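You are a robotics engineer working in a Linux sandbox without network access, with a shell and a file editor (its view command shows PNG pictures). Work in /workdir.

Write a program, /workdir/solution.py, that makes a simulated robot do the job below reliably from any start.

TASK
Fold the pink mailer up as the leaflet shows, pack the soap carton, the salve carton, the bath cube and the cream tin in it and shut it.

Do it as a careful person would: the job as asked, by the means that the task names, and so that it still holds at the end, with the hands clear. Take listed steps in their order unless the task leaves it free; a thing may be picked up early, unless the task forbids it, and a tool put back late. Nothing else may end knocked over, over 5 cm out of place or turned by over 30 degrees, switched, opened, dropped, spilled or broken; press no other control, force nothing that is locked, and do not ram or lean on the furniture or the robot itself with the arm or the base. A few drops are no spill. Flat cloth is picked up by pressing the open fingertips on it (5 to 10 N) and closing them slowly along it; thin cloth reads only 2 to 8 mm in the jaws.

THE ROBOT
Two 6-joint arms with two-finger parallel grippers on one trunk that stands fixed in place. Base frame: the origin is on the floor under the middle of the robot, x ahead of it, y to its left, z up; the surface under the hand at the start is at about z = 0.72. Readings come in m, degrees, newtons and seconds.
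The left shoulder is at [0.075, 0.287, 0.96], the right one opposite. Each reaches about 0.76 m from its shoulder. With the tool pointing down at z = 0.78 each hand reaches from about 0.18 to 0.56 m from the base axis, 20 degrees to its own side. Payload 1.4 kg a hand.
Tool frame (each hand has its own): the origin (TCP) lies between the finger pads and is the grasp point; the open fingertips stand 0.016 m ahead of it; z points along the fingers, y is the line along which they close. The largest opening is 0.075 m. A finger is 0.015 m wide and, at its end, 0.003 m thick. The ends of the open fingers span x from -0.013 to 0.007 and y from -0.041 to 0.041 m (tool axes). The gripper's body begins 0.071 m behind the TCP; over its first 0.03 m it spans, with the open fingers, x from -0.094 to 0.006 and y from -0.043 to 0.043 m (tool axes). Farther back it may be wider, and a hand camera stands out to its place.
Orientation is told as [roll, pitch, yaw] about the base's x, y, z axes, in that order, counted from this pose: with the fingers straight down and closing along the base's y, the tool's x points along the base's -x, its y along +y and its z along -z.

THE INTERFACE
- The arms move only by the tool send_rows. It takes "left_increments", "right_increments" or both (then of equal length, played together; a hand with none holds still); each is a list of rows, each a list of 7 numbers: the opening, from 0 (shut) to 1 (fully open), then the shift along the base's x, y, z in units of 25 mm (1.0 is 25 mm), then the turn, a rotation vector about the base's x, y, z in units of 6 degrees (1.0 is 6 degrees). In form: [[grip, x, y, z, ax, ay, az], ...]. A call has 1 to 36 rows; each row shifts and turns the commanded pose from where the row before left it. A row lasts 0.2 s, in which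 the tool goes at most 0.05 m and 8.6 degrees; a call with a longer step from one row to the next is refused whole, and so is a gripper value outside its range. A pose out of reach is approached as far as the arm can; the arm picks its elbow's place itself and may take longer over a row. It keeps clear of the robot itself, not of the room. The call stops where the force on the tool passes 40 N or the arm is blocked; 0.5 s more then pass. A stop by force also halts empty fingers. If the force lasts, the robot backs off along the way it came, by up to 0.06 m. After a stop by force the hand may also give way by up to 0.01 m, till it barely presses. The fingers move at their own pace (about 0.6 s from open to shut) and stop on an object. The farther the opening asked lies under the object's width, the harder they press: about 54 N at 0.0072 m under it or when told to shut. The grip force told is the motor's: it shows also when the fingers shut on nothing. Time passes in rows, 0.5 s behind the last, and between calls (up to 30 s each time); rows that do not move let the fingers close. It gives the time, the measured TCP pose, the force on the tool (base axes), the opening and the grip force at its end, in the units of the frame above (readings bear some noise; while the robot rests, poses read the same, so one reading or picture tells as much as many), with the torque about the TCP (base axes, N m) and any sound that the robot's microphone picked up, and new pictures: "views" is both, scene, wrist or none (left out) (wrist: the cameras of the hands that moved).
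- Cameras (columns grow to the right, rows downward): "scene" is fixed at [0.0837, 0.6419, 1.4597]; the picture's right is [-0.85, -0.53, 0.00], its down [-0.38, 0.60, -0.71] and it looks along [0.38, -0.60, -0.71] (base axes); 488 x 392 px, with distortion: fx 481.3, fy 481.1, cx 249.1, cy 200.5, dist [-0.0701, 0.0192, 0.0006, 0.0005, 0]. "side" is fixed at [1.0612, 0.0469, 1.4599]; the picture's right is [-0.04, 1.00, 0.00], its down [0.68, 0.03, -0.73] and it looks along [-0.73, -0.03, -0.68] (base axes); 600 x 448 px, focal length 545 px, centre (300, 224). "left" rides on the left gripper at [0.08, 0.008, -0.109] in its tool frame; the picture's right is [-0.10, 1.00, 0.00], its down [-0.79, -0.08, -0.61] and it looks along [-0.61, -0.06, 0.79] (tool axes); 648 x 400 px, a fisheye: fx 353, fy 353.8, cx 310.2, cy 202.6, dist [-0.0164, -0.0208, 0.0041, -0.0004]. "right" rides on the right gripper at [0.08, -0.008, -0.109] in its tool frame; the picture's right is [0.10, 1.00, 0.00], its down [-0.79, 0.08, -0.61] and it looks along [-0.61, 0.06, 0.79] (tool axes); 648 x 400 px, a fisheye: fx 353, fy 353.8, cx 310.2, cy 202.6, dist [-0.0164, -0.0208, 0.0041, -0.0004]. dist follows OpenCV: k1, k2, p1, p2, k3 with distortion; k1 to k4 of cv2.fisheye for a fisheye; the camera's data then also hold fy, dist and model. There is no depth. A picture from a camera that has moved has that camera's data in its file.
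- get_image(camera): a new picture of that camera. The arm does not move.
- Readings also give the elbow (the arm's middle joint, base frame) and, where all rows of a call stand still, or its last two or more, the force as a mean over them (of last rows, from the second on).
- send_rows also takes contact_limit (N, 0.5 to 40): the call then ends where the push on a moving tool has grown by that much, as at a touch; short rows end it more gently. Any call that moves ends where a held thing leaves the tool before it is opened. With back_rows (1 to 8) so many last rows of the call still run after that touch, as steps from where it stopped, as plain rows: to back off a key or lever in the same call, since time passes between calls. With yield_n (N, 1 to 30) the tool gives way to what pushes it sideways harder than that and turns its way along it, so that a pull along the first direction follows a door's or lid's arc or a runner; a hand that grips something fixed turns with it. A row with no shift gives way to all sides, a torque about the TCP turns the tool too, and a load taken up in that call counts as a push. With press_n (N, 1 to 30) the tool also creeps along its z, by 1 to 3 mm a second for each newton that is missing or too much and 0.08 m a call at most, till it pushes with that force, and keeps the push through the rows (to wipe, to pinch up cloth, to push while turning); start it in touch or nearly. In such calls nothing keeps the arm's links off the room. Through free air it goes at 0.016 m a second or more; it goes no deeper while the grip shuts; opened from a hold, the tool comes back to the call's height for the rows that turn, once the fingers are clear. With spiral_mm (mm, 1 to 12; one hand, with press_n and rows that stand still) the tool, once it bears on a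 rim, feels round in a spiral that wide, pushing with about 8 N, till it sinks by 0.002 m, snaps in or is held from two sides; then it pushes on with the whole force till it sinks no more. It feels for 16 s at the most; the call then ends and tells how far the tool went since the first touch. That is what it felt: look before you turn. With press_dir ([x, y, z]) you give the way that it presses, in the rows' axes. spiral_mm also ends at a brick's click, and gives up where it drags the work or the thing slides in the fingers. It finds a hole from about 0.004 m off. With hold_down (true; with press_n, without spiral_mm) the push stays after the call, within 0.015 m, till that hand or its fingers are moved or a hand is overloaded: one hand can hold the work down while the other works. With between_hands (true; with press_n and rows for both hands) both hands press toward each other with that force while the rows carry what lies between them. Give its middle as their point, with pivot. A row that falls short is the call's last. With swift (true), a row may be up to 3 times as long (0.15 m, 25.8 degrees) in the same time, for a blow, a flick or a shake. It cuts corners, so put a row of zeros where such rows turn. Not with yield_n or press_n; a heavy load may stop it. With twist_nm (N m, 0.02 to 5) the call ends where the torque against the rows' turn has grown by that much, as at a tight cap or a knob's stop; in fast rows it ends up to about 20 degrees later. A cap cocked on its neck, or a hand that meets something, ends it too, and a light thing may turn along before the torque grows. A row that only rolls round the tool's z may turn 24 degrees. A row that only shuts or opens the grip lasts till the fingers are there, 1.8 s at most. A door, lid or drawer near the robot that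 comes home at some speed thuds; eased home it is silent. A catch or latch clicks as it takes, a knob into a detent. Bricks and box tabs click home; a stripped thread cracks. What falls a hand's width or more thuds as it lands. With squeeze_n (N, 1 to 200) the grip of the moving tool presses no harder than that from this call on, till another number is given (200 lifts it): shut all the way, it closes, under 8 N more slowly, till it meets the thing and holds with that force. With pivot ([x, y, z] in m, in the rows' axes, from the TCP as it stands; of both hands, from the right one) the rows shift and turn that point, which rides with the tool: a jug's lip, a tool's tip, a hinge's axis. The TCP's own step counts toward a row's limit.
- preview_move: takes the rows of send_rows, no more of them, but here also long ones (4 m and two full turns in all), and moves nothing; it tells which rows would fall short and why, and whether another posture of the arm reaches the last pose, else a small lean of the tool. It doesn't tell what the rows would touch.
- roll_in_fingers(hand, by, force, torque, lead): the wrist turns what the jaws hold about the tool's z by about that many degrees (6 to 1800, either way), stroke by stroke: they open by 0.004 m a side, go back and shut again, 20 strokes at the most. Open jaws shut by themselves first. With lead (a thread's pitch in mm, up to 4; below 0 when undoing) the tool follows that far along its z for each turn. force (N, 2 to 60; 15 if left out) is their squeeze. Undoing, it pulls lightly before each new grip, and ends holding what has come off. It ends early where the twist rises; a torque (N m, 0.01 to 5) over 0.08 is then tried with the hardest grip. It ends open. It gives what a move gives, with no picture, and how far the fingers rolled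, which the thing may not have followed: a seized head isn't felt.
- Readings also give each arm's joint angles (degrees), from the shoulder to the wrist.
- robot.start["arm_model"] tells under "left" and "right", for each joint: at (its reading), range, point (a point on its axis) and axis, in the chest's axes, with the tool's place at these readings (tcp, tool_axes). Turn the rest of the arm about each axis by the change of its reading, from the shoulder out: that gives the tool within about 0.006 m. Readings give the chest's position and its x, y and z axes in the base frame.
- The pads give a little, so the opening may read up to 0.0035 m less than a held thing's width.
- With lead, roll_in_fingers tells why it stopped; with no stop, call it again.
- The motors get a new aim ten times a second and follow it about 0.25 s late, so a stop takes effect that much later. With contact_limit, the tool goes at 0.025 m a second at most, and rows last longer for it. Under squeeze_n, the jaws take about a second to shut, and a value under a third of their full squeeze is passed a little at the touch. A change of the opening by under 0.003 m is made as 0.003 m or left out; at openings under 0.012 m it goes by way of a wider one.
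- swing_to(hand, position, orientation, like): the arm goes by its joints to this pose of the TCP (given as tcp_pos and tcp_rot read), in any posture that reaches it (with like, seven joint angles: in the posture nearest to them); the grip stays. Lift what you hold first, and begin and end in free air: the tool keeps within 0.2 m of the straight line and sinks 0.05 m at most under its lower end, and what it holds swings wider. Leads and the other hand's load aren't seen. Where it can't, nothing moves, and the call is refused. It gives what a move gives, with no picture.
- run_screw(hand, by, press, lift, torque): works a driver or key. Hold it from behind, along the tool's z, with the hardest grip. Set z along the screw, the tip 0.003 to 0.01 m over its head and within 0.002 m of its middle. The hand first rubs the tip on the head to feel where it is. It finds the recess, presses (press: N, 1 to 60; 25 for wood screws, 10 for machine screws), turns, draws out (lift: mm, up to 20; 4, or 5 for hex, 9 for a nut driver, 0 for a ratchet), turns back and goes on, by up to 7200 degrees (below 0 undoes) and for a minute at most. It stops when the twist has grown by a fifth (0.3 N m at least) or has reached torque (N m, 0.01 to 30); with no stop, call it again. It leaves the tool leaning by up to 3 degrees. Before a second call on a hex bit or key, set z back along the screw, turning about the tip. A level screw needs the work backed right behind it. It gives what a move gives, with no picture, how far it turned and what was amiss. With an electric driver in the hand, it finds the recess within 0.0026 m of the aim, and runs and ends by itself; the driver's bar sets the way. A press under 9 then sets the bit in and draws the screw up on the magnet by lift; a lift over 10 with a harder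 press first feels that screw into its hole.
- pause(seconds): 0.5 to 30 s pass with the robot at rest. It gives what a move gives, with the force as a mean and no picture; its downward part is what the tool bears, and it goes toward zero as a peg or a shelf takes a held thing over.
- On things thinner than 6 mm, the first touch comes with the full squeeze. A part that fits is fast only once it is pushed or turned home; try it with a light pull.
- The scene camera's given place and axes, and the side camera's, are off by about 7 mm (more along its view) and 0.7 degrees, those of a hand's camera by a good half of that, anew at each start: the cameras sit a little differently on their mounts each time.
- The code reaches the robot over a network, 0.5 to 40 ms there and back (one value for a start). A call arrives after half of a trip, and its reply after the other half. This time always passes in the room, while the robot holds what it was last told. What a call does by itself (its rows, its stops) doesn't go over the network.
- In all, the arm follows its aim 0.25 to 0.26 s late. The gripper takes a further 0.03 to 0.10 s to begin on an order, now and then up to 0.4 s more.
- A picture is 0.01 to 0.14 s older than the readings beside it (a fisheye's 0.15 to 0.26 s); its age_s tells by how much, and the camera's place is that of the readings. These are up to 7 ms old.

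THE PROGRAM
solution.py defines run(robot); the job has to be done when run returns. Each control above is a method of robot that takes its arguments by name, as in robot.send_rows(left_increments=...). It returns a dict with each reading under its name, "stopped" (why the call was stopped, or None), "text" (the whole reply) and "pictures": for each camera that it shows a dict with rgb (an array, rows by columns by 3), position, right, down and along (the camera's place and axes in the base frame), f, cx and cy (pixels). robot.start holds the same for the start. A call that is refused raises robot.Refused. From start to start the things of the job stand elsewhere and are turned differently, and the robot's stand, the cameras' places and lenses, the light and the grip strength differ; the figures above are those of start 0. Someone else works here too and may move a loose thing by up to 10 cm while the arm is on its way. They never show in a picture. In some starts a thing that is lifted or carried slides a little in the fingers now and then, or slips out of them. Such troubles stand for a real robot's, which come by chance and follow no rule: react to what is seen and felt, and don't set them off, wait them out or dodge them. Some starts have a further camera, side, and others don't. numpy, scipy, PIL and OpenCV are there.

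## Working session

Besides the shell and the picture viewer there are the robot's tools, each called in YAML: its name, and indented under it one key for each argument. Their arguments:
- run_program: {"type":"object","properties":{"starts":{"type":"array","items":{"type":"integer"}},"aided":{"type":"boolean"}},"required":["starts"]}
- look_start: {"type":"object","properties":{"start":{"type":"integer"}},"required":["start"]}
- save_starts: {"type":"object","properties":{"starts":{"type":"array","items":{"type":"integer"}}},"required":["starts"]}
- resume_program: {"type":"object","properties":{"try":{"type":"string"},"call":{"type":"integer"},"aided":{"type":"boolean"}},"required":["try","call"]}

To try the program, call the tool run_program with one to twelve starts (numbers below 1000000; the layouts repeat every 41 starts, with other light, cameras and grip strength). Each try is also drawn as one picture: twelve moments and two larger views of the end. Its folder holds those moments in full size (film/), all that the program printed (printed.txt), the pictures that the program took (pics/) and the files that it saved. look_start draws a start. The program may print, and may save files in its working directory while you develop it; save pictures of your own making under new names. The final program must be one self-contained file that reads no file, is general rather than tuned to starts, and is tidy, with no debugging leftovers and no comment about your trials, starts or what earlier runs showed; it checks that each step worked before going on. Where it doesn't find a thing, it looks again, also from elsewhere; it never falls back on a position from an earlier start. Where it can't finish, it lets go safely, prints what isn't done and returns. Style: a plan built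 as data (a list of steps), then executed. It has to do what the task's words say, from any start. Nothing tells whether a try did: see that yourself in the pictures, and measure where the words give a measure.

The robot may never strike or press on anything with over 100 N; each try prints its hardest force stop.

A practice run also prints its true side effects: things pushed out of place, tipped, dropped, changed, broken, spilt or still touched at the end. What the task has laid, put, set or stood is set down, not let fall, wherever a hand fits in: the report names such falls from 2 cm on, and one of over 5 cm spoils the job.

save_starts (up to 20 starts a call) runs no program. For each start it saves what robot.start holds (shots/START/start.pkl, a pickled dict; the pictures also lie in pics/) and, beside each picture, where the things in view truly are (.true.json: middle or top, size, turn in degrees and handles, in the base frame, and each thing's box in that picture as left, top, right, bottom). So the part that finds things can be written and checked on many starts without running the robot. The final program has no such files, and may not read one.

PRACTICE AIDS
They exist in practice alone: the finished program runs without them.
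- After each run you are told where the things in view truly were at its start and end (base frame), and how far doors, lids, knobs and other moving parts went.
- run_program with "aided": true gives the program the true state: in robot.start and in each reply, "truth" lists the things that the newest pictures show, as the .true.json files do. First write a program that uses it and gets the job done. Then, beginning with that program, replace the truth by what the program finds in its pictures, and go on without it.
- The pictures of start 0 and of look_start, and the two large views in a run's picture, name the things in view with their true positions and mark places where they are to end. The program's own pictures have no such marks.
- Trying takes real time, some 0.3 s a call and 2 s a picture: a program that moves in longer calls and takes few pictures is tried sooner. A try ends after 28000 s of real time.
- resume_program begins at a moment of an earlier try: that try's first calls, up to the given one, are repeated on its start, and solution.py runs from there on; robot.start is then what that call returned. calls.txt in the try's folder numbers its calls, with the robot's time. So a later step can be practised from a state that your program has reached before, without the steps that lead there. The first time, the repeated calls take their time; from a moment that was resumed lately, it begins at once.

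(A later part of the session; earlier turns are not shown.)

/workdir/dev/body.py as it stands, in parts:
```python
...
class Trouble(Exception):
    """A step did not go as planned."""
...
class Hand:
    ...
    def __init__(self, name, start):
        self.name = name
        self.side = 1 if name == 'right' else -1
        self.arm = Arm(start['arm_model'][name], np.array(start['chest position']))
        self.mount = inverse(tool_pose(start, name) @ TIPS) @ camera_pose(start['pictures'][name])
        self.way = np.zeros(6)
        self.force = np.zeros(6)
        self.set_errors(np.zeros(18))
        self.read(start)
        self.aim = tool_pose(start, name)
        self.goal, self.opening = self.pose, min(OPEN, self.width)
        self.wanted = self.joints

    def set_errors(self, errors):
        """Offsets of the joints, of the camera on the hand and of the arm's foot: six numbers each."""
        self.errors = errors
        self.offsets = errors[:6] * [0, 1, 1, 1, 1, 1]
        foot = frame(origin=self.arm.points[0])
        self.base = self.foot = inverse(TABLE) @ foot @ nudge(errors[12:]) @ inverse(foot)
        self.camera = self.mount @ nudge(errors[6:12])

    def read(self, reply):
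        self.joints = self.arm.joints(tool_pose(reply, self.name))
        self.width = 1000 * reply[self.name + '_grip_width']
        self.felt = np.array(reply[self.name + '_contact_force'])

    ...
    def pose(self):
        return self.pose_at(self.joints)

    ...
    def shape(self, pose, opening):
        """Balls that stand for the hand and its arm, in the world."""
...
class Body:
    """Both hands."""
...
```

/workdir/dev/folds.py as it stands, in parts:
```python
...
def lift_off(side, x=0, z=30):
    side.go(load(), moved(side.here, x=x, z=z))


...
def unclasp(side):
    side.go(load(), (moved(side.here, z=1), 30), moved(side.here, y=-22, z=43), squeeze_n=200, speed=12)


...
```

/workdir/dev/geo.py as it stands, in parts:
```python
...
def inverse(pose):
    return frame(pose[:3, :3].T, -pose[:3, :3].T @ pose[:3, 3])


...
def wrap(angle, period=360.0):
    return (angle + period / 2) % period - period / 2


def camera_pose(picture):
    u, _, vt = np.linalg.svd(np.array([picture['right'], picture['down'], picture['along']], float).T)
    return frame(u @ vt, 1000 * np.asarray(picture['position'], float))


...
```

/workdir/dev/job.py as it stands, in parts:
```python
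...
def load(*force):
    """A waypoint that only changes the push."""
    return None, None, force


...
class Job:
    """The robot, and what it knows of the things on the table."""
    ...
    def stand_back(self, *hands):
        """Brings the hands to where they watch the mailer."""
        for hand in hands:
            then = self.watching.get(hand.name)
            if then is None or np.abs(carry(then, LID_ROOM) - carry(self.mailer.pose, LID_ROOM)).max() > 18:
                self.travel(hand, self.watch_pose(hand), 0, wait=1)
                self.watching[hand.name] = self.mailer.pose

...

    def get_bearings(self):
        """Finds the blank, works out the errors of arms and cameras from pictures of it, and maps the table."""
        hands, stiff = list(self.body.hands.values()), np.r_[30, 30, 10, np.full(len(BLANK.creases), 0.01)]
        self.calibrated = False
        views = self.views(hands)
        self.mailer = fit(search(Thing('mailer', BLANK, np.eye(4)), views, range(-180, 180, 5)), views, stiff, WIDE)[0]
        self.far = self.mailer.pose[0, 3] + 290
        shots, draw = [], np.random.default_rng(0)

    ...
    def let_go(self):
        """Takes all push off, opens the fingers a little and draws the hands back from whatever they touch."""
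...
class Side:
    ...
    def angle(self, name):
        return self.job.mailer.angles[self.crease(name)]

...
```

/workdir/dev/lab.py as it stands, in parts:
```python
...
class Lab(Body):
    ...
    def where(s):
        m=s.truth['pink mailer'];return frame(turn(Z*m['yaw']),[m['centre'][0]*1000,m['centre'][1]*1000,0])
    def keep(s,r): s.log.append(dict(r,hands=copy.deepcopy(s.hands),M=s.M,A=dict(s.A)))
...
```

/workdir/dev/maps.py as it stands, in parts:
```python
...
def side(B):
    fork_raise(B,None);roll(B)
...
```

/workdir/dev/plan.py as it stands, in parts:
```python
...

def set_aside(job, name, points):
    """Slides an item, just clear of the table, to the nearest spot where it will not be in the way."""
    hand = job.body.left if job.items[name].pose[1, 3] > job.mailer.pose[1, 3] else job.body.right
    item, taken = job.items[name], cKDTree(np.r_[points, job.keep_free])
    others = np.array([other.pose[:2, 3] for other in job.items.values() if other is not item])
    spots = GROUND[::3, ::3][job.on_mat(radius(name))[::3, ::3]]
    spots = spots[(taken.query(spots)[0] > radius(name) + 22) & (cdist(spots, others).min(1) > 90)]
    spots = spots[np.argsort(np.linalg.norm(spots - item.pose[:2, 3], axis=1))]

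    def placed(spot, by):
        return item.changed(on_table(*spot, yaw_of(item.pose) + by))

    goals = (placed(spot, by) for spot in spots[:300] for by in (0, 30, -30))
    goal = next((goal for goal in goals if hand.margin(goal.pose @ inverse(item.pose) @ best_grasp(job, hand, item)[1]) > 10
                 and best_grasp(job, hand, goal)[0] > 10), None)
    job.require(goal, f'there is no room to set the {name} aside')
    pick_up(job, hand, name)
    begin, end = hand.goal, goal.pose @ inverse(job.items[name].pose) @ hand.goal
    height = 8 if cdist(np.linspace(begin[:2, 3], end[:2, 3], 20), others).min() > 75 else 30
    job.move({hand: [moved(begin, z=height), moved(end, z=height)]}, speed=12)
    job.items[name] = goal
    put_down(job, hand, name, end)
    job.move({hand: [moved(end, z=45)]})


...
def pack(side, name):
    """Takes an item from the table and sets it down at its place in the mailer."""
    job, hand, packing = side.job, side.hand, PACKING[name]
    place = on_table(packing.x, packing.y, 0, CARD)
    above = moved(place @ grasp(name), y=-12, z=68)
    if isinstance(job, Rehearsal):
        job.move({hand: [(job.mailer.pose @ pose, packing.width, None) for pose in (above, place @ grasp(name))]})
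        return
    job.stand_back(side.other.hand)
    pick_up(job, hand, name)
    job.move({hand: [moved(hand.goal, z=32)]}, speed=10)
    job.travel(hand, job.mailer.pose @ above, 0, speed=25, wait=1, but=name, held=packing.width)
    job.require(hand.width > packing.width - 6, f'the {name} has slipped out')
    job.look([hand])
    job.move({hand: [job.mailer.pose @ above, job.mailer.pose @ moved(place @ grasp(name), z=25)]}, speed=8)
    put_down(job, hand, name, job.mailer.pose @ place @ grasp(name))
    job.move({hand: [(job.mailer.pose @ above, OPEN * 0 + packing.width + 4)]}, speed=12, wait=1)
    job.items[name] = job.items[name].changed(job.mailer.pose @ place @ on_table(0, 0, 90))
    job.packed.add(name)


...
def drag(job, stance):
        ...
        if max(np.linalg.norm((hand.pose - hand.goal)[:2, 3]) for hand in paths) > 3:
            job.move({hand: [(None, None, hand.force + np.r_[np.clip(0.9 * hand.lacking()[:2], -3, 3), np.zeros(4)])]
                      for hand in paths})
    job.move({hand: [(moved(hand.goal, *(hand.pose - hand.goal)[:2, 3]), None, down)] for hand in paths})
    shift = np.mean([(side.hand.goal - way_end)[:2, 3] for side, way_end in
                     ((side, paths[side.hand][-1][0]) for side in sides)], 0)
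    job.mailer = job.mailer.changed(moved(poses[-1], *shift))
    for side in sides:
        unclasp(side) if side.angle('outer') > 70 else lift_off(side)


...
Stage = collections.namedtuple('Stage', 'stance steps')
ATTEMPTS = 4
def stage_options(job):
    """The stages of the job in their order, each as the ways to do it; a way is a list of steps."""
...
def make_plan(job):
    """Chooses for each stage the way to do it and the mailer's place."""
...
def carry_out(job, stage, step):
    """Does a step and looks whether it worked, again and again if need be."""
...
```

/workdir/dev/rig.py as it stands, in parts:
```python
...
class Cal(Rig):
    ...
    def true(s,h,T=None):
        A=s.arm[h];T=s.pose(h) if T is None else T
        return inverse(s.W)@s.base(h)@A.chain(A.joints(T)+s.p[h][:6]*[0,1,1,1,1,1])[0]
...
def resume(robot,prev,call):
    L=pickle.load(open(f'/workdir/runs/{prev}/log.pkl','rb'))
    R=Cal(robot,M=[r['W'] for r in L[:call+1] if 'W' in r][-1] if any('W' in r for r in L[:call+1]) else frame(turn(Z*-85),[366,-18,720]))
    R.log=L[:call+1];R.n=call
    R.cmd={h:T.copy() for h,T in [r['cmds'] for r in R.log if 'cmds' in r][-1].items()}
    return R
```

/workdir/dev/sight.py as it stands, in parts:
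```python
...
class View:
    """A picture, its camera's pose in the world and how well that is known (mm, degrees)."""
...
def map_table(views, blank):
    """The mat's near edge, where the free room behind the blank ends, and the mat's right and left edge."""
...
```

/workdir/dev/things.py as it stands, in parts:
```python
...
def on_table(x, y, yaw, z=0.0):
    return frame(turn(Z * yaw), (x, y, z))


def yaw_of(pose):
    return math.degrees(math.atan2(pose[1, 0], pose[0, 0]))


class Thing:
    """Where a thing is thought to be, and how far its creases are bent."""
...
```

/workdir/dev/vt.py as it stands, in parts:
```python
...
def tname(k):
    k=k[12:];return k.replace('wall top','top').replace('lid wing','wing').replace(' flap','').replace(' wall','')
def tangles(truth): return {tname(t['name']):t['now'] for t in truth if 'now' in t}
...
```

View /workdir/start0/pics/000_side.png

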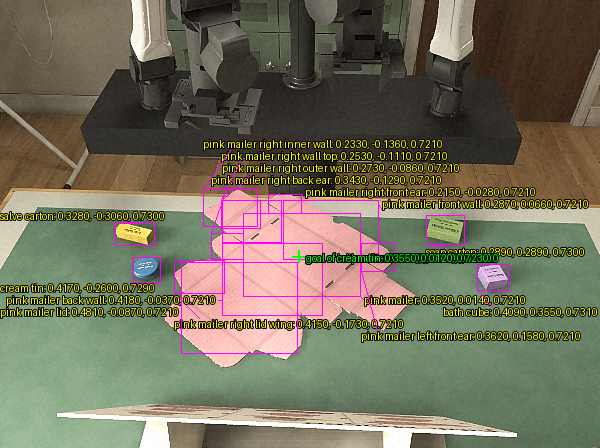

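```bash
cd /workdir/dev; python3 - <<'E'
s=open('plan.py').read()
s=s.replace("OPEN * 0 + packing.width + 4","packing.width + 4")
s=s.replace("""        unclasp(side) if side.angle('outer') > 70 else lift_off(side)
""","""        (unclasp if side.angle('outer') > 70 else lift_off)(side)
""")
s+='''

def prepare(job):
    """Finds the things and makes the plan, as a list of (stage, step)."""
    for _ in range(ATTEMPTS):
        try:
            job.get_bearings()
            return [(stage, step) for stage in make_plan(job) for step in stage.steps]
        except (Trouble, job.robot.Refused) as trouble:
            print(f'look round: {trouble}')
            job.let_go()
    raise Trouble('could not find the mailer and the goods')


def run(robot):
    job, left = Job(robot), None
    try:
        left = prepare(job)
        while left:
            carry_out(job, *left[0])
            left.pop(0)
    except Trouble as trouble:
        job.let_go()
        print(f'Stopped: {trouble}. Not done: {", ".join(step.title for _, step in left) if left else "anything"}.')
'''
open('plan.py','w').write(s)
s=open('body.py').read()
s=s.replace("self.base = self.foot = ","self.base = ")
open('body.py','w').write(s)
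E
cat > build.py <<'E'
# concatenates the modules into one file
import re,sys
order='geo kin body things sight calib job folds plan'.split()
imports=[];parts=[]
for m in order:
    L=[]
    for line in open(f'/workdir/dev/{m}.py').read().splitlines():
        if re.match(r'from (%s) import \*'%'|'.join(order),line): continue
        if re.match(r'(import|from) \S+',line): imports.append(line) if line not in imports else 0;continue
        L.append(line)
    parts.append('\n'.join(L).strip('\n'))
std=sorted(i for i in imports if i.split()[1] in 'collections contextlib copy functools itertools math'.split())
rest=[i for i in imports if i not in std];rest=sorted(i for i in rest if i.startswith('import'))+sorted(i for i in rest if i.startswith('from'))
head='"""Folds the pink mailer, packs the four goods in it and shuts it."""\n'
text=head+'\n'.join(std)+'\n\n'+'\n'.join(rest)+'\n\n'+'\n\n\n'.join(parts)+'\n'
open(sys.argv[1] if len(sys.argv)>1 else '/workdir/solution.py','w').write(text)
print(len(text.splitlines()),'lines')
E
cat > harness.py <<'E'
# development harness: logs, saves states, resumes
import plan as P, job as J
from plan import *
import pickle,time,os,traceback,sys
np.set_printoptions(precision=1,suppress=True,linewidth=190)
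def tname(k):
    k=k[12:];return k.replace('wall top','top').replace('lid wing','wing').replace(' flap','').replace(' wall','')
def short(k): return ''.join(w[0].upper() for w in k.split()[:-1])+k.split()[-1]
def tpose(t): return on_table(t['centre'][0]*1000,t['centre'][1]*1000,t['yaw'])
def diff(a,b): return np.r_[(a-b)[:2,3],wrap(yaw_of(a)-yaw_of(b))]
def xy(a): return np.r_[a[:2,3],yaw_of(a)].round()
class Spy:
    def __init__(s,robot,n=0,drop=()):
        s.robot,s.n,s.truth,s.fresh,s.Refused,s.drop=robot,n,{},{},robot.Refused,drop
        s.start=dict(robot.start);s.start['pictures']={k:v for k,v in robot.start.get('pictures',{}).items() if k not in drop}
        s.t=robot.start.get('t',0);s.note(robot.start);s.log=[];s.job=None;s.pics=0
    def note(s,r):
        s.t=r.get('t',s.t)
        for t in r.get('truth') or []: s.truth[t['name']]=t;s.fresh[t['name']]=s.n
    def __getattr__(s,name):
        def call(**k):
            r=getattr(s.robot,name)(**k);s.n+=1;s.note(r);s.pics+=len(r.get('pictures',{}))
            f=[x for x in traceback.extract_stack() if x.filename.endswith(('folds.py','plan.py'))]
            where='/'.join(f'{x.name}:{x.lineno}' for x in f[-2:])
            s.log.append(dict({a:b for a,b in r.items() if a not in('pictures','text')},n=s.n,call=name,where=where,args=k,
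                M=s.job.mailer and s.job.mailer.pose,goal={h.name:(h.goal,h.force) for h in s.job.body.hands.values()}))
            for x in r:
                if not x.startswith(('left','right','chest')) and x not in ('t','text','truth','pictures') and r[x]: print(f'   !! {s.n} {where} {x}: {r[x]}')
            return r
        return call
    def angles(s): return {tname(k):t['now'] for k,t in s.truth.items() if 'now' in t}
def pack_view(v):
    p=dict(v.picture);p['rgb']=cv2.imencode('.png',p['rgb'])[1].tobytes();return dict(picture=p,pose=v.pose,doubt=v.doubt,balls=v.balls,hand=v.hand and v.hand.name)
def unpack_view(d):
    p=dict(d['picture']);p['rgb']=cv2.imdecode(np.frombuffer(p['rgb'],np.uint8),1);return View(p,d['pose'],d['doubt'],d['balls'],d['hand'])
def lite(t): return t and (t.name,t.pose,t.angles)
def heavy(t): return t and Thing(t[0],FORMS.get(t[0],BLANK),t[1],t[2])
def state_of(job):
    d=dict(job.__dict__);d.pop('robot');b=copy.copy(job.body);b.robot=None;b.reply=None;d['body']=b
    d['mailer']=lite(job.mailer);d['items']={k:lite(v) for k,v in job.items.items()};return d
def job_of(d,robot):
    job=Job.__new__(Job);job.__dict__.update(d);job.robot=job.body.robot=robot
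    job.mailer=heavy(d['mailer']);job.items={k:heavy(v) for k,v in d['items'].items()};return job
def instrument(spy):
    os.makedirs('looks',exist_ok=True);last={}
    init=View.__init__
    def vinit(s,picture,pose,doubt,balls=(),hand=None): init(s,picture,pose,doubt,balls,hand);s.balls=balls
    View.__init__=vinit
    views0=Job.views;seen={}
    def views(s,hands): seen['v']=views0(s,hands);return seen['v']
    Job.views=views
    look0=Job.look
    def look(s,hands,loose=(),*a,**k):
        before=s.mailer;t0=time.process_time()
        try: return look0(s,hands,loose,*a,**k)
        finally:
            A=spy.angles();m=spy.truth.get('pink mailer')
            pickle.dump(dict(views=[pack_view(v) for v in seen['v']],before=lite(before),after=lite(s.mailer),loose=loose,truth=spy.truth),open(f'looks/{spy.n:04d}.pkl','wb'))
            o=f'  {spy.n} look {"".join(h.name[0] for h in hands)} at {xy(s.mailer.pose)} moved {diff(s.mailer.pose,before.pose)}'
            if m: o+=f' ERR {diff(s.mailer.pose,tpose(m))}'+(f' tilt {m["tilt"]}' if m['tilt']>1 else '')
            o+=''.join(f' {short(c)} {s.mailer.angles[c]:.0f}'+(f'({A[c]:.0f})' if c in A else '') for c in loose)
            ch={c:a for c,a in A.items() if abs(a-last.get(c,0))>=5 and c not in loose};last.update(ch);last.update({c:A[c] for c in loose if c in A})
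            if ch: o+=' |'+''.join(f' {short(c)} {a:.0f}~{s.mailer.angles[c]:.0f}' for c,a in ch.items())
            print(o)
    Job.look=look
    def loud(name):
        f=getattr(P,name)
        def g(job,*a,**k):
            print(f'  {spy.n} {name}',*[xy(x) if np.shape(x)==(4,4) else getattr(x,'name',x) for x in a if np.ndim(x)==0 or np.shape(x)==(4,4)])
            try: return f(job,*a,**k)
            finally:
                if name=='pick_up':
                    t=spy.truth.get(a[1]);print('    item',xy(job.items[a[1]].pose),t and diff(job.items[a[1]].pose,tpose(t)),'w',round(a[0].width,1))
        setattr(P,name,g)
    for n in ('drag','set_aside','pick_up'): loud(n)
def session(resume=None,stop=None,drop=(),replan=False,hook=None):
    """resume=(run folder prefix, step index); stop=last step index"""
    def run(robot):
        import glob
        t0=time.time();index=0;plan=None
        if resume:
            S=pickle.load(open(glob.glob(f'/workdir/runs/{resume[0]:03d}_*/state_{resume[1]:02d}.pkl')[0],'rb'))
            spy=Spy(robot,S['n'],drop);spy.truth=S['truth'];job=job_of(S['job'],spy);index=resume[1]
            spy.start['pictures']=S['lenses'];spy.job=job;instrument(spy)
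            plan=rebuild(job,S['plan'])
        else:
            spy=Spy(robot,0,drop);job=Job(spy);spy.job=job;instrument(spy)
        try:
            if not resume:
                plan=prepare(job);m=spy.truth.get('pink mailer')
                print('bearings',spy.n,round(spy.t),xy(job.mailer.pose),m and diff(job.mailer.pose,tpose(m)),'table',job.near,job.far,job.right,job.left,list(job.fixed))
                print('  items',*[f'{xy(i.pose)}'+(f'{diff(i.pose,tpose(spy.truth[k]))}' if k in spy.truth else '') for k,i in job.items.items()])
                print('  plan',*[f'{xy(st.stance)} {st.steps[0].side}' for st,sp in plan if sp is st.steps[0]])
            if hook: return hook(job,plan,spy)
            while index<len(plan) and (stop is None or index<=stop):
                save(job,spy,plan,index)
                print(f'[{index}] call {spy.n} t {spy.t:.0f} real {time.time()-t0:.0f}: {plan[index][1].title} ({plan[index][1].side})')
                carry_out(job,*plan[index]);index+=1
            save(job,spy,plan,index)
        except Trouble as e: print('STOPPED',e);job.let_go()
        except Exception: traceback.print_exc(file=sys.stdout)
        finally:
            pickle.dump(spy.log,open('log.pkl','wb'));print(f'end [{index}] call {spy.n} t {spy.t:.0f} real {time.time()-t0:.0f} cpu {time.process_time():.0f} pics {spy.pics}')
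    return run
def save(job,spy,plan,index):
    lenses={k:{a:b for a,b in p.items() if a!='rgb'} for k,p in spy.start['pictures'].items()}
    pickle.dump(dict(job=state_of(job),n=spy.n,truth=spy.truth,lenses=lenses,plan=[(st.stance,sp.title,sp.side) for st,sp in plan]),open(f'state_{index:02d}.pkl','wb'))
def rebuild(job,saved):
    out=[];k=0
    for ways in stage_options(job):
        steps=next((w for w in ways if w[0].side==saved[k][2]),ways[0]);st=Stage(saved[k][0],steps);out+=[(st,s) for s in steps];k+=len(steps)
    return out
E
python3 build.py /tmp/sol.py; python3 -c "import sys;sys.path.insert(0,'/tmp');import sol" 
cat > /workdir/solution.py <<'E'
import sys; sys.path.insert(0,'/workdir/dev')
from harness import *
run=session(stop=1)
E
```

```text
1806 lines
```

run_program:
  starts: [3,5]
  aided: true

```text
start 3: the program ran to its end; ended at 128 s after 59 calls; force stops 0; side effects: none; picture: runs/086_start3/film.png
truly, at the start (base frame, m): pink mailer middle [0.449, 0.122, 0.721], turned -95.0 degrees; soap carton middle [0.391, 0.396, 0.73], turned -108.0 degrees; pink mailer inside top [0.453, 0.121, 0.723], turned -95.0 degrees; salve carton middle [0.347, -0.232, 0.73], turned -91.0 degrees; bath cube middle [0.456, 0.406, 0.731], turned -93.0 degrees; cream tin middle [0.476, -0.248, 0.729], turned -112.0 degrees; pink mailer right front ear middle [0.356, 0.011, 0.721], turned to -0.0 degrees (shut 90.0, open 0.0); pink mailer right inner wall middle [0.431, -0.069, 0.721], turned to 0.0 degrees (shut 90.0, open 0.0); pink mailer right wall top middle [0.434, -0.037, 0.721], turned to 0.0 degrees (shut 90.0, open 0.0); pink mailer right outer wall middle [0.437, -0.005, 0.721], turned to -0.0 degrees (shut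 90.0, open 0.0); pink mailer right back ear middle [0.519, -0.004, 0.721], turned to 0.0 degrees (shut 90.0, open 0.0); pink mailer front wall middle [0.367, 0.13, 0.721], turned to 0.0 degrees (shut 90.0, open 0.0); pink mailer back wall middle [0.532, 0.114, 0.721], turned to -0.0 degrees (shut 90.0, open 0.0); pink mailer right lid wing middle [0.603, -0.002, 0.721], turned to 0.0 degrees (shut 90.0, open 0.0); pink mailer left front ear middle [0.379, 0.248, 0.721], turned to -0.0 degrees (shut 90.0, open 0.0); pink mailer lid middle [0.613, 0.106, 0.721], turned to -0.0 degrees (shut 90.0, open 0.0)
truly, at the end (base frame, m): pink mailer middle [0.449, 0.122, 0.721], turned -95.0 degrees; soap carton middle [0.391, 0.396, 0.73], turned -108.0 degrees; pink mailer inside top [0.453, 0.121, 0.723], turned -95.0 degrees; salve carton middle [0.347, -0.232, 0.73], turned -91.0 degrees; bath cube middle [0.456, 0.406, 0.731], turned -93.0 degrees; cream tin middle [0.476, -0.248, 0.729], turned -112.0 degrees; pink mailer right inner wall middle [0.431, -0.069, 0.721], turned to 0.0 degrees (shut 90.0, open 0.0); pink mailer right wall top middle [0.434, -0.037, 0.721], turned to 0.0 degrees (shut 90.0, open 0.0); pink mailer right back ear middle [0.519, -0.004, 0.721], turned to 0.0 degrees (shut 90.0, open 0.0); pink mailer right outer wall middle [0.437, -0.005, 0.721], turned to -0.0 degrees (shut 90.0, open 0.0); pink mailer right lid wing middle [0.603, -0.002, 0.721], turned to 0.0 degrees (shut 90.0, open 0.0); pink mailer left front ear middle [0.379, 0.248, 0.721], turned to -0.0 degrees (shut 90.0, open 0.0); pink mailer right front ear middle [0.356, 0.011, 0.721], turned to -0.0 degrees (shut 90.0, open 0.0); pink mailer left inner wall middle [0.467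, 0.313, 0.721], turned to 0.0 degrees (shut 90.0, open 0.0); pink mailer left wall top middle [0.464, 0.281, 0.721], turned to 0.0 degrees (shut 90.0, open 0.0); pink mailer left outer wall middle [0.461, 0.249, 0.721], turned to -0.0 degrees (shut 90.0, open 0.0)
truly, parts that move: pink mailer right front ear turns from 90 (shut) to 0 (open) degrees: -0 at the start, -0 to -0 on the way, -0 at the end; pink mailer right inner wall turns from 90 (shut) to 0 (open) degrees: 0 at the start, 0 to 0 on the way, 0 at the end; pink mailer right wall top turns from 90 (shut) to 0 (open) degrees: 0 at the start, 0 to 0 on the way, 0 at the end; pink mailer right outer wall turns from 90 (shut) to 0 (open) degrees: -0 at the start, -0 to -0 on the way, -0 at the end; pink mailer right back ear turns from 90 (shut) to 0 (open) degrees: 0 at the start, 0 to 0 on the way, 0 at the end; pink mailer front wall turns from 90 (shut) to 0 (open) degrees: 0 at the start, 0 to 0 on the way, 0 at the end; pink mailer back wall turns from 90 (shut) to 0 (open) degrees: -0 at the start, -0 to -0 on the way, -0 at the end; pink mailer right lid wing turns from 90 (shut) to 0 (open) degrees: 0 at the start, 0 to 0 on the way, 0 at the end
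bearings 59 127 [451. 125. -95.] [ 2.5  3.5 -0.1] table 300.0 735.0 -480.0 635.0 ['scene', 'side']
  items [391. 400.  73.][  -0.     4.3 -179.3] [ 351. -230.   90.][   4.4    2.3 -179.4] [457. 411. 176.][  1.2   5.1 -91. ] [ 481. -245.    0.][  5.1   3.1 112. ]
  plan [372.  70. -68.] left [ 374.   70. -116.] left [420.  -8. -90.] left
[0] call 59 t 127 real 161: raise the back wall (left)
  59 drag [372.  70. -68.]
Traceback (most recent call last):
  File "/workdir/dev/harness.py", line 98, in run
    carry_out(job,*plan[index]);index+=1
    ~~~~~~~~~^^^^^^^^^^^^^^^^^^
  File "/workdir/dev/plan.py", line 272, in carry_out
    take_stance(job, rehearse(job, stage.steps if first else [step]), stage.stance, 7 if first else 3)
    ~~~~~~~~~~~^^^^^^^^^^^^^^^^^^^^^^^^^^^^^^^^^^^^^^^^^^^^^^^^^^^^^^^^^^^^^^^^^^^^^^^^^^^^^^^^^^^^^^^
  File "/workdir/dev/plan.py", line 223, in take_stance
    drag(job, stance)
    ~~~~^^^^^^^^^^^^^
  File "/workdir/dev/harness.py", line 70, in g
    try: return f(job,*a,**k)
                ~^^^^^^^^^^^^
  File "/workdir/dev/plan.py", line 162, in drag
    pair = next(filter(apart, itertools.product(*(handles(side, poses[::3])[:12] for side in sides))), None)
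                              ~~~~~~~~~~~~~~~~~^^^^^^^^^^^^^^^^^^^^^^^^^^^^^^^^^^^^^^^^^^^^^^^^^^^^^
  File "/workdir/dev/plan.py", line 162, in <genexpr>
    pair = next(filter(apart, itertools.product(*(handles(side, poses[::3])[:12] for side in sides))), None)
                                                  ~~~~~~~^^^^^^^^^^^^^^^^^^
  File "/workdir/dev/plan.py", line 135, in handles
    spots = [(65, 0), (65, 30)] + [(135, 0), (135, -25), (135, 25)] * (side.angle('outer') < 8) + [
                                  ~~~~~~~~~~~~~~~~~~~~~~~~~~~~~~~~~~^~~~~~~~~~~~~~~~~~~~~~~~~~~
TypeError: can't multiply sequence by non-int of type 'numpy.bool'
end [0] call 59 t 127 real 161 cpu 29 pics 32

start 5: the program ran to its end; ended at 114 s after 61 calls; force stops 0; side effects: none; picture: runs/086_start5/film.png
truly, at the start (base frame, m): pink mailer middle [0.445, 0.012, 0.721], turned -55.0 degrees; soap carton middle [0.414, 0.303, 0.73], turned -86.0 degrees; pink mailer inside top [0.448, 0.014, 0.723], turned -55.0 degrees; salve carton middle [0.397, -0.268, 0.73], turned -78.0 degrees; bath cube middle [0.497, 0.337, 0.731], turned -71.0 degrees; cream tin middle [0.521, -0.277, 0.729], turned -77.0 degrees; pink mailer left wall top middle [0.352, 0.142, 0.721], turned to 0.0 degrees (shut 90.0, open 0.0); pink mailer left inner wall middle [0.334, 0.168, 0.721], turned to 0.0 degrees (shut 90.0, open 0.0); pink mailer left outer wall middle [0.371, 0.116, 0.721], turned to -0.0 degrees (shut 90.0, open 0.0); pink mailer front wall middle [0.377, -0.036, 0.721], turned to 0.0 degrees (shut 90.0, open 0.0); pink mailer left back ear middle [0.443, 0.156, 0.721], turned to 0.0 degrees (shut 90.0, open 0.0); pink mailer left front ear middle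 [0.31, 0.061, 0.721], turned to -0.0 degrees (shut 90.0, open 0.0); pink mailer right front ear middle [0.447, -0.132, 0.721], turned to -0.0 degrees (shut 90.0, open 0.0); pink mailer left lid wing middle [0.517, 0.195, 0.721], turned to 0.0 degrees (shut 90.0, open 0.0); pink mailer back wall middle [0.513, 0.06, 0.721], turned to -0.0 degrees (shut 90.0, open 0.0); pink mailer right outer wall middle [0.519, -0.092, 0.721], turned to -0.0 degrees (shut 90.0, open 0.0)
truly, at the end (base frame, m): pink mailer middle [0.445, 0.012, 0.721], turned -55.0 degrees; soap carton middle [0.414, 0.303, 0.73], turned -86.0 degrees; pink mailer inside top [0.448, 0.014, 0.723], turned -55.0 degrees; salve carton middle [0.397, -0.268, 0.73], turned -78.0 degrees; bath cube middle [0.497, 0.337, 0.731], turned -71.0 degrees; cream tin middle [0.521, -0.277, 0.729], turned -77.0 degrees; pink mailer left back ear middle [0.443, 0.156, 0.721], turned to 0.0 degrees (shut 90.0, open 0.0); pink mailer left lid wing middle [0.517, 0.195, 0.721], turned to 0.0 degrees (shut 90.0, open 0.0); pink mailer left inner wall middle [0.334, 0.168, 0.721], turned to 0.0 degrees (shut 90.0, open 0.0); pink mailer left wall top middle [0.352, 0.142, 0.721], turned to 0.0 degrees (shut 90.0, open 0.0); pink mailer left outer wall middle [0.371, 0.116, 0.721], turned to -0.0 degrees (shut 90.0, open 0.0); pink mailer right front ear middle [0.447, -0.132, 0.721], turned to -0.0 degrees (shut 90.0, open 0.0); pink mailer front wall middle [0.377, -0.036, 0.721], turned to 0.0 degrees (shut 90.0, open 0.0); pink mailer lid middle [0.579, 0.107, 0.721], turned to -0.0 degrees (shut 90.0, open 0.0); pink mailer back wall middle [0.513, 0.06, 0.721], turned to -0.0 degrees (shut 90.0, open 0.0); pink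 mailer left front ear middle [0.31, 0.061, 0.721], turned to -0.0 degrees (shut 90.0, open 0.0)
truly, parts that move: pink mailer left wall top turns from 90 (shut) to 0 (open) degrees: 0 at the start, 0 to 0 on the way, 0 at the end; pink mailer left inner wall turns from 90 (shut) to 0 (open) degrees: 0 at the start, 0 to 0 on the way, 0 at the end; pink mailer left outer wall turns from 90 (shut) to 0 (open) degrees: -0 at the start, -0 to -0 on the way, -0 at the end; pink mailer front wall turns from 90 (shut) to 0 (open) degrees: 0 at the start, 0 to 0 on the way, 0 at the end; pink mailer left back ear turns from 90 (shut) to 0 (open) degrees: 0 at the start, 0 to 0 on the way, 0 at the end; pink mailer left front ear turns from 90 (shut) to 0 (open) degrees: -0 at the start, -0 to -0 on the way, -0 at the end; pink mailer right front ear turns from 90 (shut) to 0 (open) degrees: -0 at the start, -0 to -0 on the way, -0 at the end; pink mailer left lid wing turns from 90 (shut) to 0 (open) degrees: 0 at the start, 0 to 0 on the way, 0 at the end
bearings 61 114 [447.   9. -55.] [ 2.1 -3.5  0. ] table 350.0 785.0 -555.0 575.0 ['scene', 'side']
  items [418. 301.  93.][  4.4  -1.9 179.4] [ 397. -272.  102.][ -0.1  -3.7 179.8] [502. 334.  20.][ 4.9 -2.9 91.4] [ 522. -282.   -0.][ 1.  -5.5 77. ]
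  plan [394.  35. -63.] left [380. -85. -64.] right [434. -15. -91.] left
[0] call 61 t 114 real 153: raise the back wall (left)
  61 drag [394.  35. -63.]
Traceback (most recent call last):
  File "/workdir/dev/harness.py", line 98, in run
    carry_out(job,*plan[index]);index+=1
    ~~~~~~~~~^^^^^^^^^^^^^^^^^^
  File "/workdir/dev/plan.py", line 272, in carry_out
    take_stance(job, rehearse(job, stage.steps if first else [step]), stage.stance, 7 if first else 3)
    ~~~~~~~~~~~^^^^^^^^^^^^^^^^^^^^^^^^^^^^^^^^^^^^^^^^^^^^^^^^^^^^^^^^^^^^^^^^^^^^^^^^^^^^^^^^^^^^^^^
  File "/workdir/dev/plan.py", line 223, in take_stance
    drag(job, stance)
    ~~~~^^^^^^^^^^^^^
  File "/workdir/dev/harness.py", line 70, in g
    try: return f(job,*a,**k)
                ~^^^^^^^^^^^^
  File "/workdir/dev/plan.py", line 162, in drag
    pair = next(filter(apart, itertools.product(*(handles(side, poses[::3])[:12] for side in sides))), None)
                              ~~~~~~~~~~~~~~~~~^^^^^^^^^^^^^^^^^^^^^^^^^^^^^^^^^^^^^^^^^^^^^^^^^^^^^
  File "/workdir/dev/plan.py", line 162, in <genexpr>
    pair = next(filter(apart, itertools.product(*(handles(side, poses[::3])[:12] for side in sides))), None)
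                                                  ~~~~~~~^^^^^^^^^^^^^^^^^^
  File "/workdir/dev/plan.py", line 135, in handles
    spots = [(65, 0), (65, 30)] + [(135, 0), (135, -25), (135, 25)] * (side.angle('outer') < 8) + [
                                  ~~~~~~~~~~~~~~~~~~~~~~~~~~~~~~~~~~^~~~~~~~~~~~~~~~~~~~~~~~~~~
TypeError: can't multiply sequence by non-int of type 'numpy.bool'
end [0] call 61 t 114 real 153 cpu 34 pics 33
```

```bash
cd /workdir/dev; python3 - <<'E'
s=open('plan.py').read()
s=s.replace("""    spots = [(65, 0), (65, 30)] + [(135, 0), (135, -25), (135, 25)] * (side.angle('outer') < 8) + [
        (65, 150), (110, 170)] * (side.angle('back') < 8)
""","""    spots = [(65, 0), (65, 30)]
    spots += [(135, 0), (135, -25), (135, 25)] if side.angle('outer') < 8 else []
    spots += [(65, 150), (110, 170)] if side.angle('back') < 8 else []
""")
open('plan.py','w').write(s)
s=open('harness.py').read()
s=s.replace("def tpose(t): return on_table(t['centre'][0]*1000,t['centre'][1]*1000,t['yaw'])","G=np.eye(4)\ndef tpose(t): return G@on_table(t['centre'][0]*1000,t['centre'][1]*1000,t['yaw'])")
s=s.replace("                print('  items'","                if m: G[:]=job.mailer.pose@inverse(tpose(m))\n                print('  items'")
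s=s.replace("truth=spy.truth,lenses","G=G,truth=spy.truth,lenses").replace("spy.truth=S['truth'];","spy.truth=S['truth'];G[:]=S.get('G',G);")
s=s.replace("loose=loose,truth=spy.truth)","loose=loose,truth=spy.truth,G=G)")
s=s.replace("def diff(a,b): return np.r_[(a-b)[:2,3],wrap(yaw_of(a)-yaw_of(b))]","def diff(a,b): return np.r_[(a-b)[:2,3],wrap(yaw_of(a)-yaw_of(b),90)]")
open('harness.py','w').write(s)
E
cat > dry.py <<'E'
# offline run with a perfect robot and no vision
import harness as H
from harness import *
import glob,json,body as Bd
def truth_of(s):
    T={}
    for f in glob.glob(f'/workdir/shots/{s}/pics/*.true.json'):
        for t in json.load(open(f))['things']: T[t['name']]=t
    return T
class Fake:
    class Refused(Exception): pass
    def __init__(s,start): s.start=start;s.t=0;s.n=0;s.pics=0
    def send_rows(s,**k):
        s.t+=0.5+0.2*len(k.get('left_increments') or k['right_increments']);s.n+=1;return dict(stopped=None,heard='click')
    def pause(s,seconds): s.t+=seconds
def take(s,r):
    for h in s.hands.values(): h.joints=h.wanted;h.width=h.opening
Body.take=take
def views(s,hands): s.robot.pics+=len(hands)+2;return []
Job.views=views
def look(s,hands,loose=(),*a,**k): s.views(hands);return 0,[]
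Job.look=look
req=Job.require
def require(s,c,m):
    if not any(w in m for w in ('fingers','close','folded','slipped','come up','degrees')): req(s,c,m)
Job.require=require
P.find_item=lambda item,*a:item
def start(s):
    d=pickle.load(open(f'/workdir/shots/{s}/start.pkl','rb'));T=truth_of(s);job=Job(Fake(d))
    job.mailer=Thing('mailer',BLANK,tpose(T['pink mailer']));job.calibrated=True
    job.items={k:Thing(k,FORMS[k],tpose(T[k])) for k in GOODS}
    views=[View(p,inverse(TABLE)@camera_pose(p),(1,1)) for k,p in d['pictures'].items() if k in('scene','side')]
    near,far,job.right,job.left=map_table(views,job.mailer);job.near=round(near/50)*50.;job.far=job.near+430
    return job
def dry(s,verbose=False):
    t0=time.time();job=start(s);out=[];m0=xy(job.mailer.pose)
    keep={}
    for n in ('drag','set_aside'):
        keep[n]=getattr(P,n)
        setattr(P,n,(lambda n:lambda job,*a:(out.append('D' if n=='drag' else 'A'+a[0][:2]),keep[n](job,*a))[1])(n))
    P.ATTEMPTS=1;P.print=lambda *a:out.append('!!'+str(a[0]))
    try:
        job.stand_back(*job.body.hands.values())
        plan=[(st,sp) for st in make_plan(job) for sp in st.steps]
        out+=[f'{xy(st.stance)}{st.steps[0].side[0]}' for st,sp in plan if sp is st.steps[0]]
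        for i,(st,sp) in enumerate(plan):
            out.append(str(i));carry_out(job,st,sp)
    except Trouble as e: out.append('STOP '+str(e))
    except Exception: out.append(traceback.format_exc())
    for n in keep: setattr(P,n,keep[n])
    print(s,m0,job.near,*out,f'| t {job.robot.t:.0f} n {job.robot.n} p {job.robot.pics} cpu {time.time()-t0:.0f}',flush=True)
    return job
if __name__=='__main__':
    for s in sys.argv[1:]: dry(int(s))
E
export OMP_NUM_THREADS=1 OPENBLAS_NUM_THREADS=1; (python3 dry.py 0 1 2 3 > /tmp/a.txt 2>&1 &) ; python3 dry.py 4 5 6 7; sleep 5; cat /tmp/a.txt
```

```text
4 [450.  28. -94.] 300.0 [320.  20. -97.]r [ 382.  105. -115.]l [430.  -8. -90.]l 0 D 1 Aba Aso D 2 D Acr 3 4 5 6 7 8 9 10 11 12 | t 789 n 271 p 154 cpu 49
5 [445.  12. -55.] 350.0 [396.  50. -60.]l [ 382. -105.  -65.]r [410. -32. -94.]l 0 D Aba Aso 1 Acr Asa D 2 D 3 4 5 6 7 8 9 10 11 12 | t 789 n 277 p 157 cpu 45
6 [ 365.    1. -103.] 250.0 [ 338.    4. -100.]r [ 382.  105. -115.]l [410. -32. -94.]l 0 D 1 Aba Aso D 2 D Acr 3 4 5 6 7 8 9 10 11 12 | t 781 n 271 p 154 cpu 53
7 [474. 115. -64.] 350.0 [408.  86. -64.]l [ 380.   97. -116.]l [410. -32. -94.]l 0 D 1 D 2 Asa D 3 4 5 6 7 8 9 10 11 12 | t 753 n 256 p 148 cpu 46
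0 [ 352.   14. -128.] 250.0 [ 350.    0. -110.]r [ 382.  105. -115.]l [410. -32. -94.]l 0 D Asa Acr 1 Aba D Aso 2 D 3 4 5 6 7 8 9 10 11 12 | t 782 n 278 p 157 cpu 53
1 [411. 108. -66.] 300.0 [404.  90. -65.]l [ 382.  105. -115.]l [410. -32. -94.]l 0 Aso D 1 D 2 Asa Acr D 3 4 5 6 7 8 9 10 11 12 | t 782 n 271 p 154 cpu 45
2 [ 351.  -20. -103.] 250.0 [ 336.   12. -106.]r [ 382.  105. -115.]l [420.  12. -87.]l 0 Asa 1 Aso Aba D 2 D 3 4 5 6 7 8 9 10 11 12 | t 745 n 262 p 147 cpu 45
3 [449. 122. -95.] 300.0 [390.  58. -69.]l [ 382.  105. -115.]l [410. -32. -94.]l 0 D 1 D Aso 2 Asa Acr D 3 4 5 6 7 8 9 10 11 12 | t 777 n 270 p 154 cpu 50
```

```bash
cd /workdir/dev; python3 - <<'E'
s=open('harness.py').read()
s=s.replace("        t0=time.time();index=0;plan=None\n","        t0=time.time();index=0;plan=None;real=sys.stdout;sys.stdout=open('out.txt','w',buffering=1)\n")
s=s.replace("pics {spy.pics}')\n","pics {spy.pics}')\n            sys.stdout=real;print(*[l for l in open('out.txt') if not l.startswith((' ','[','bear'))][-6:],sep='')\n")
open('harness.py','w').write(s)
E
cat > /workdir/solution.py <<'E'
import sys; sys.path.insert(0,'/workdir/dev')
from harness import *
run=session()
E
```

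```text
(no output)
```

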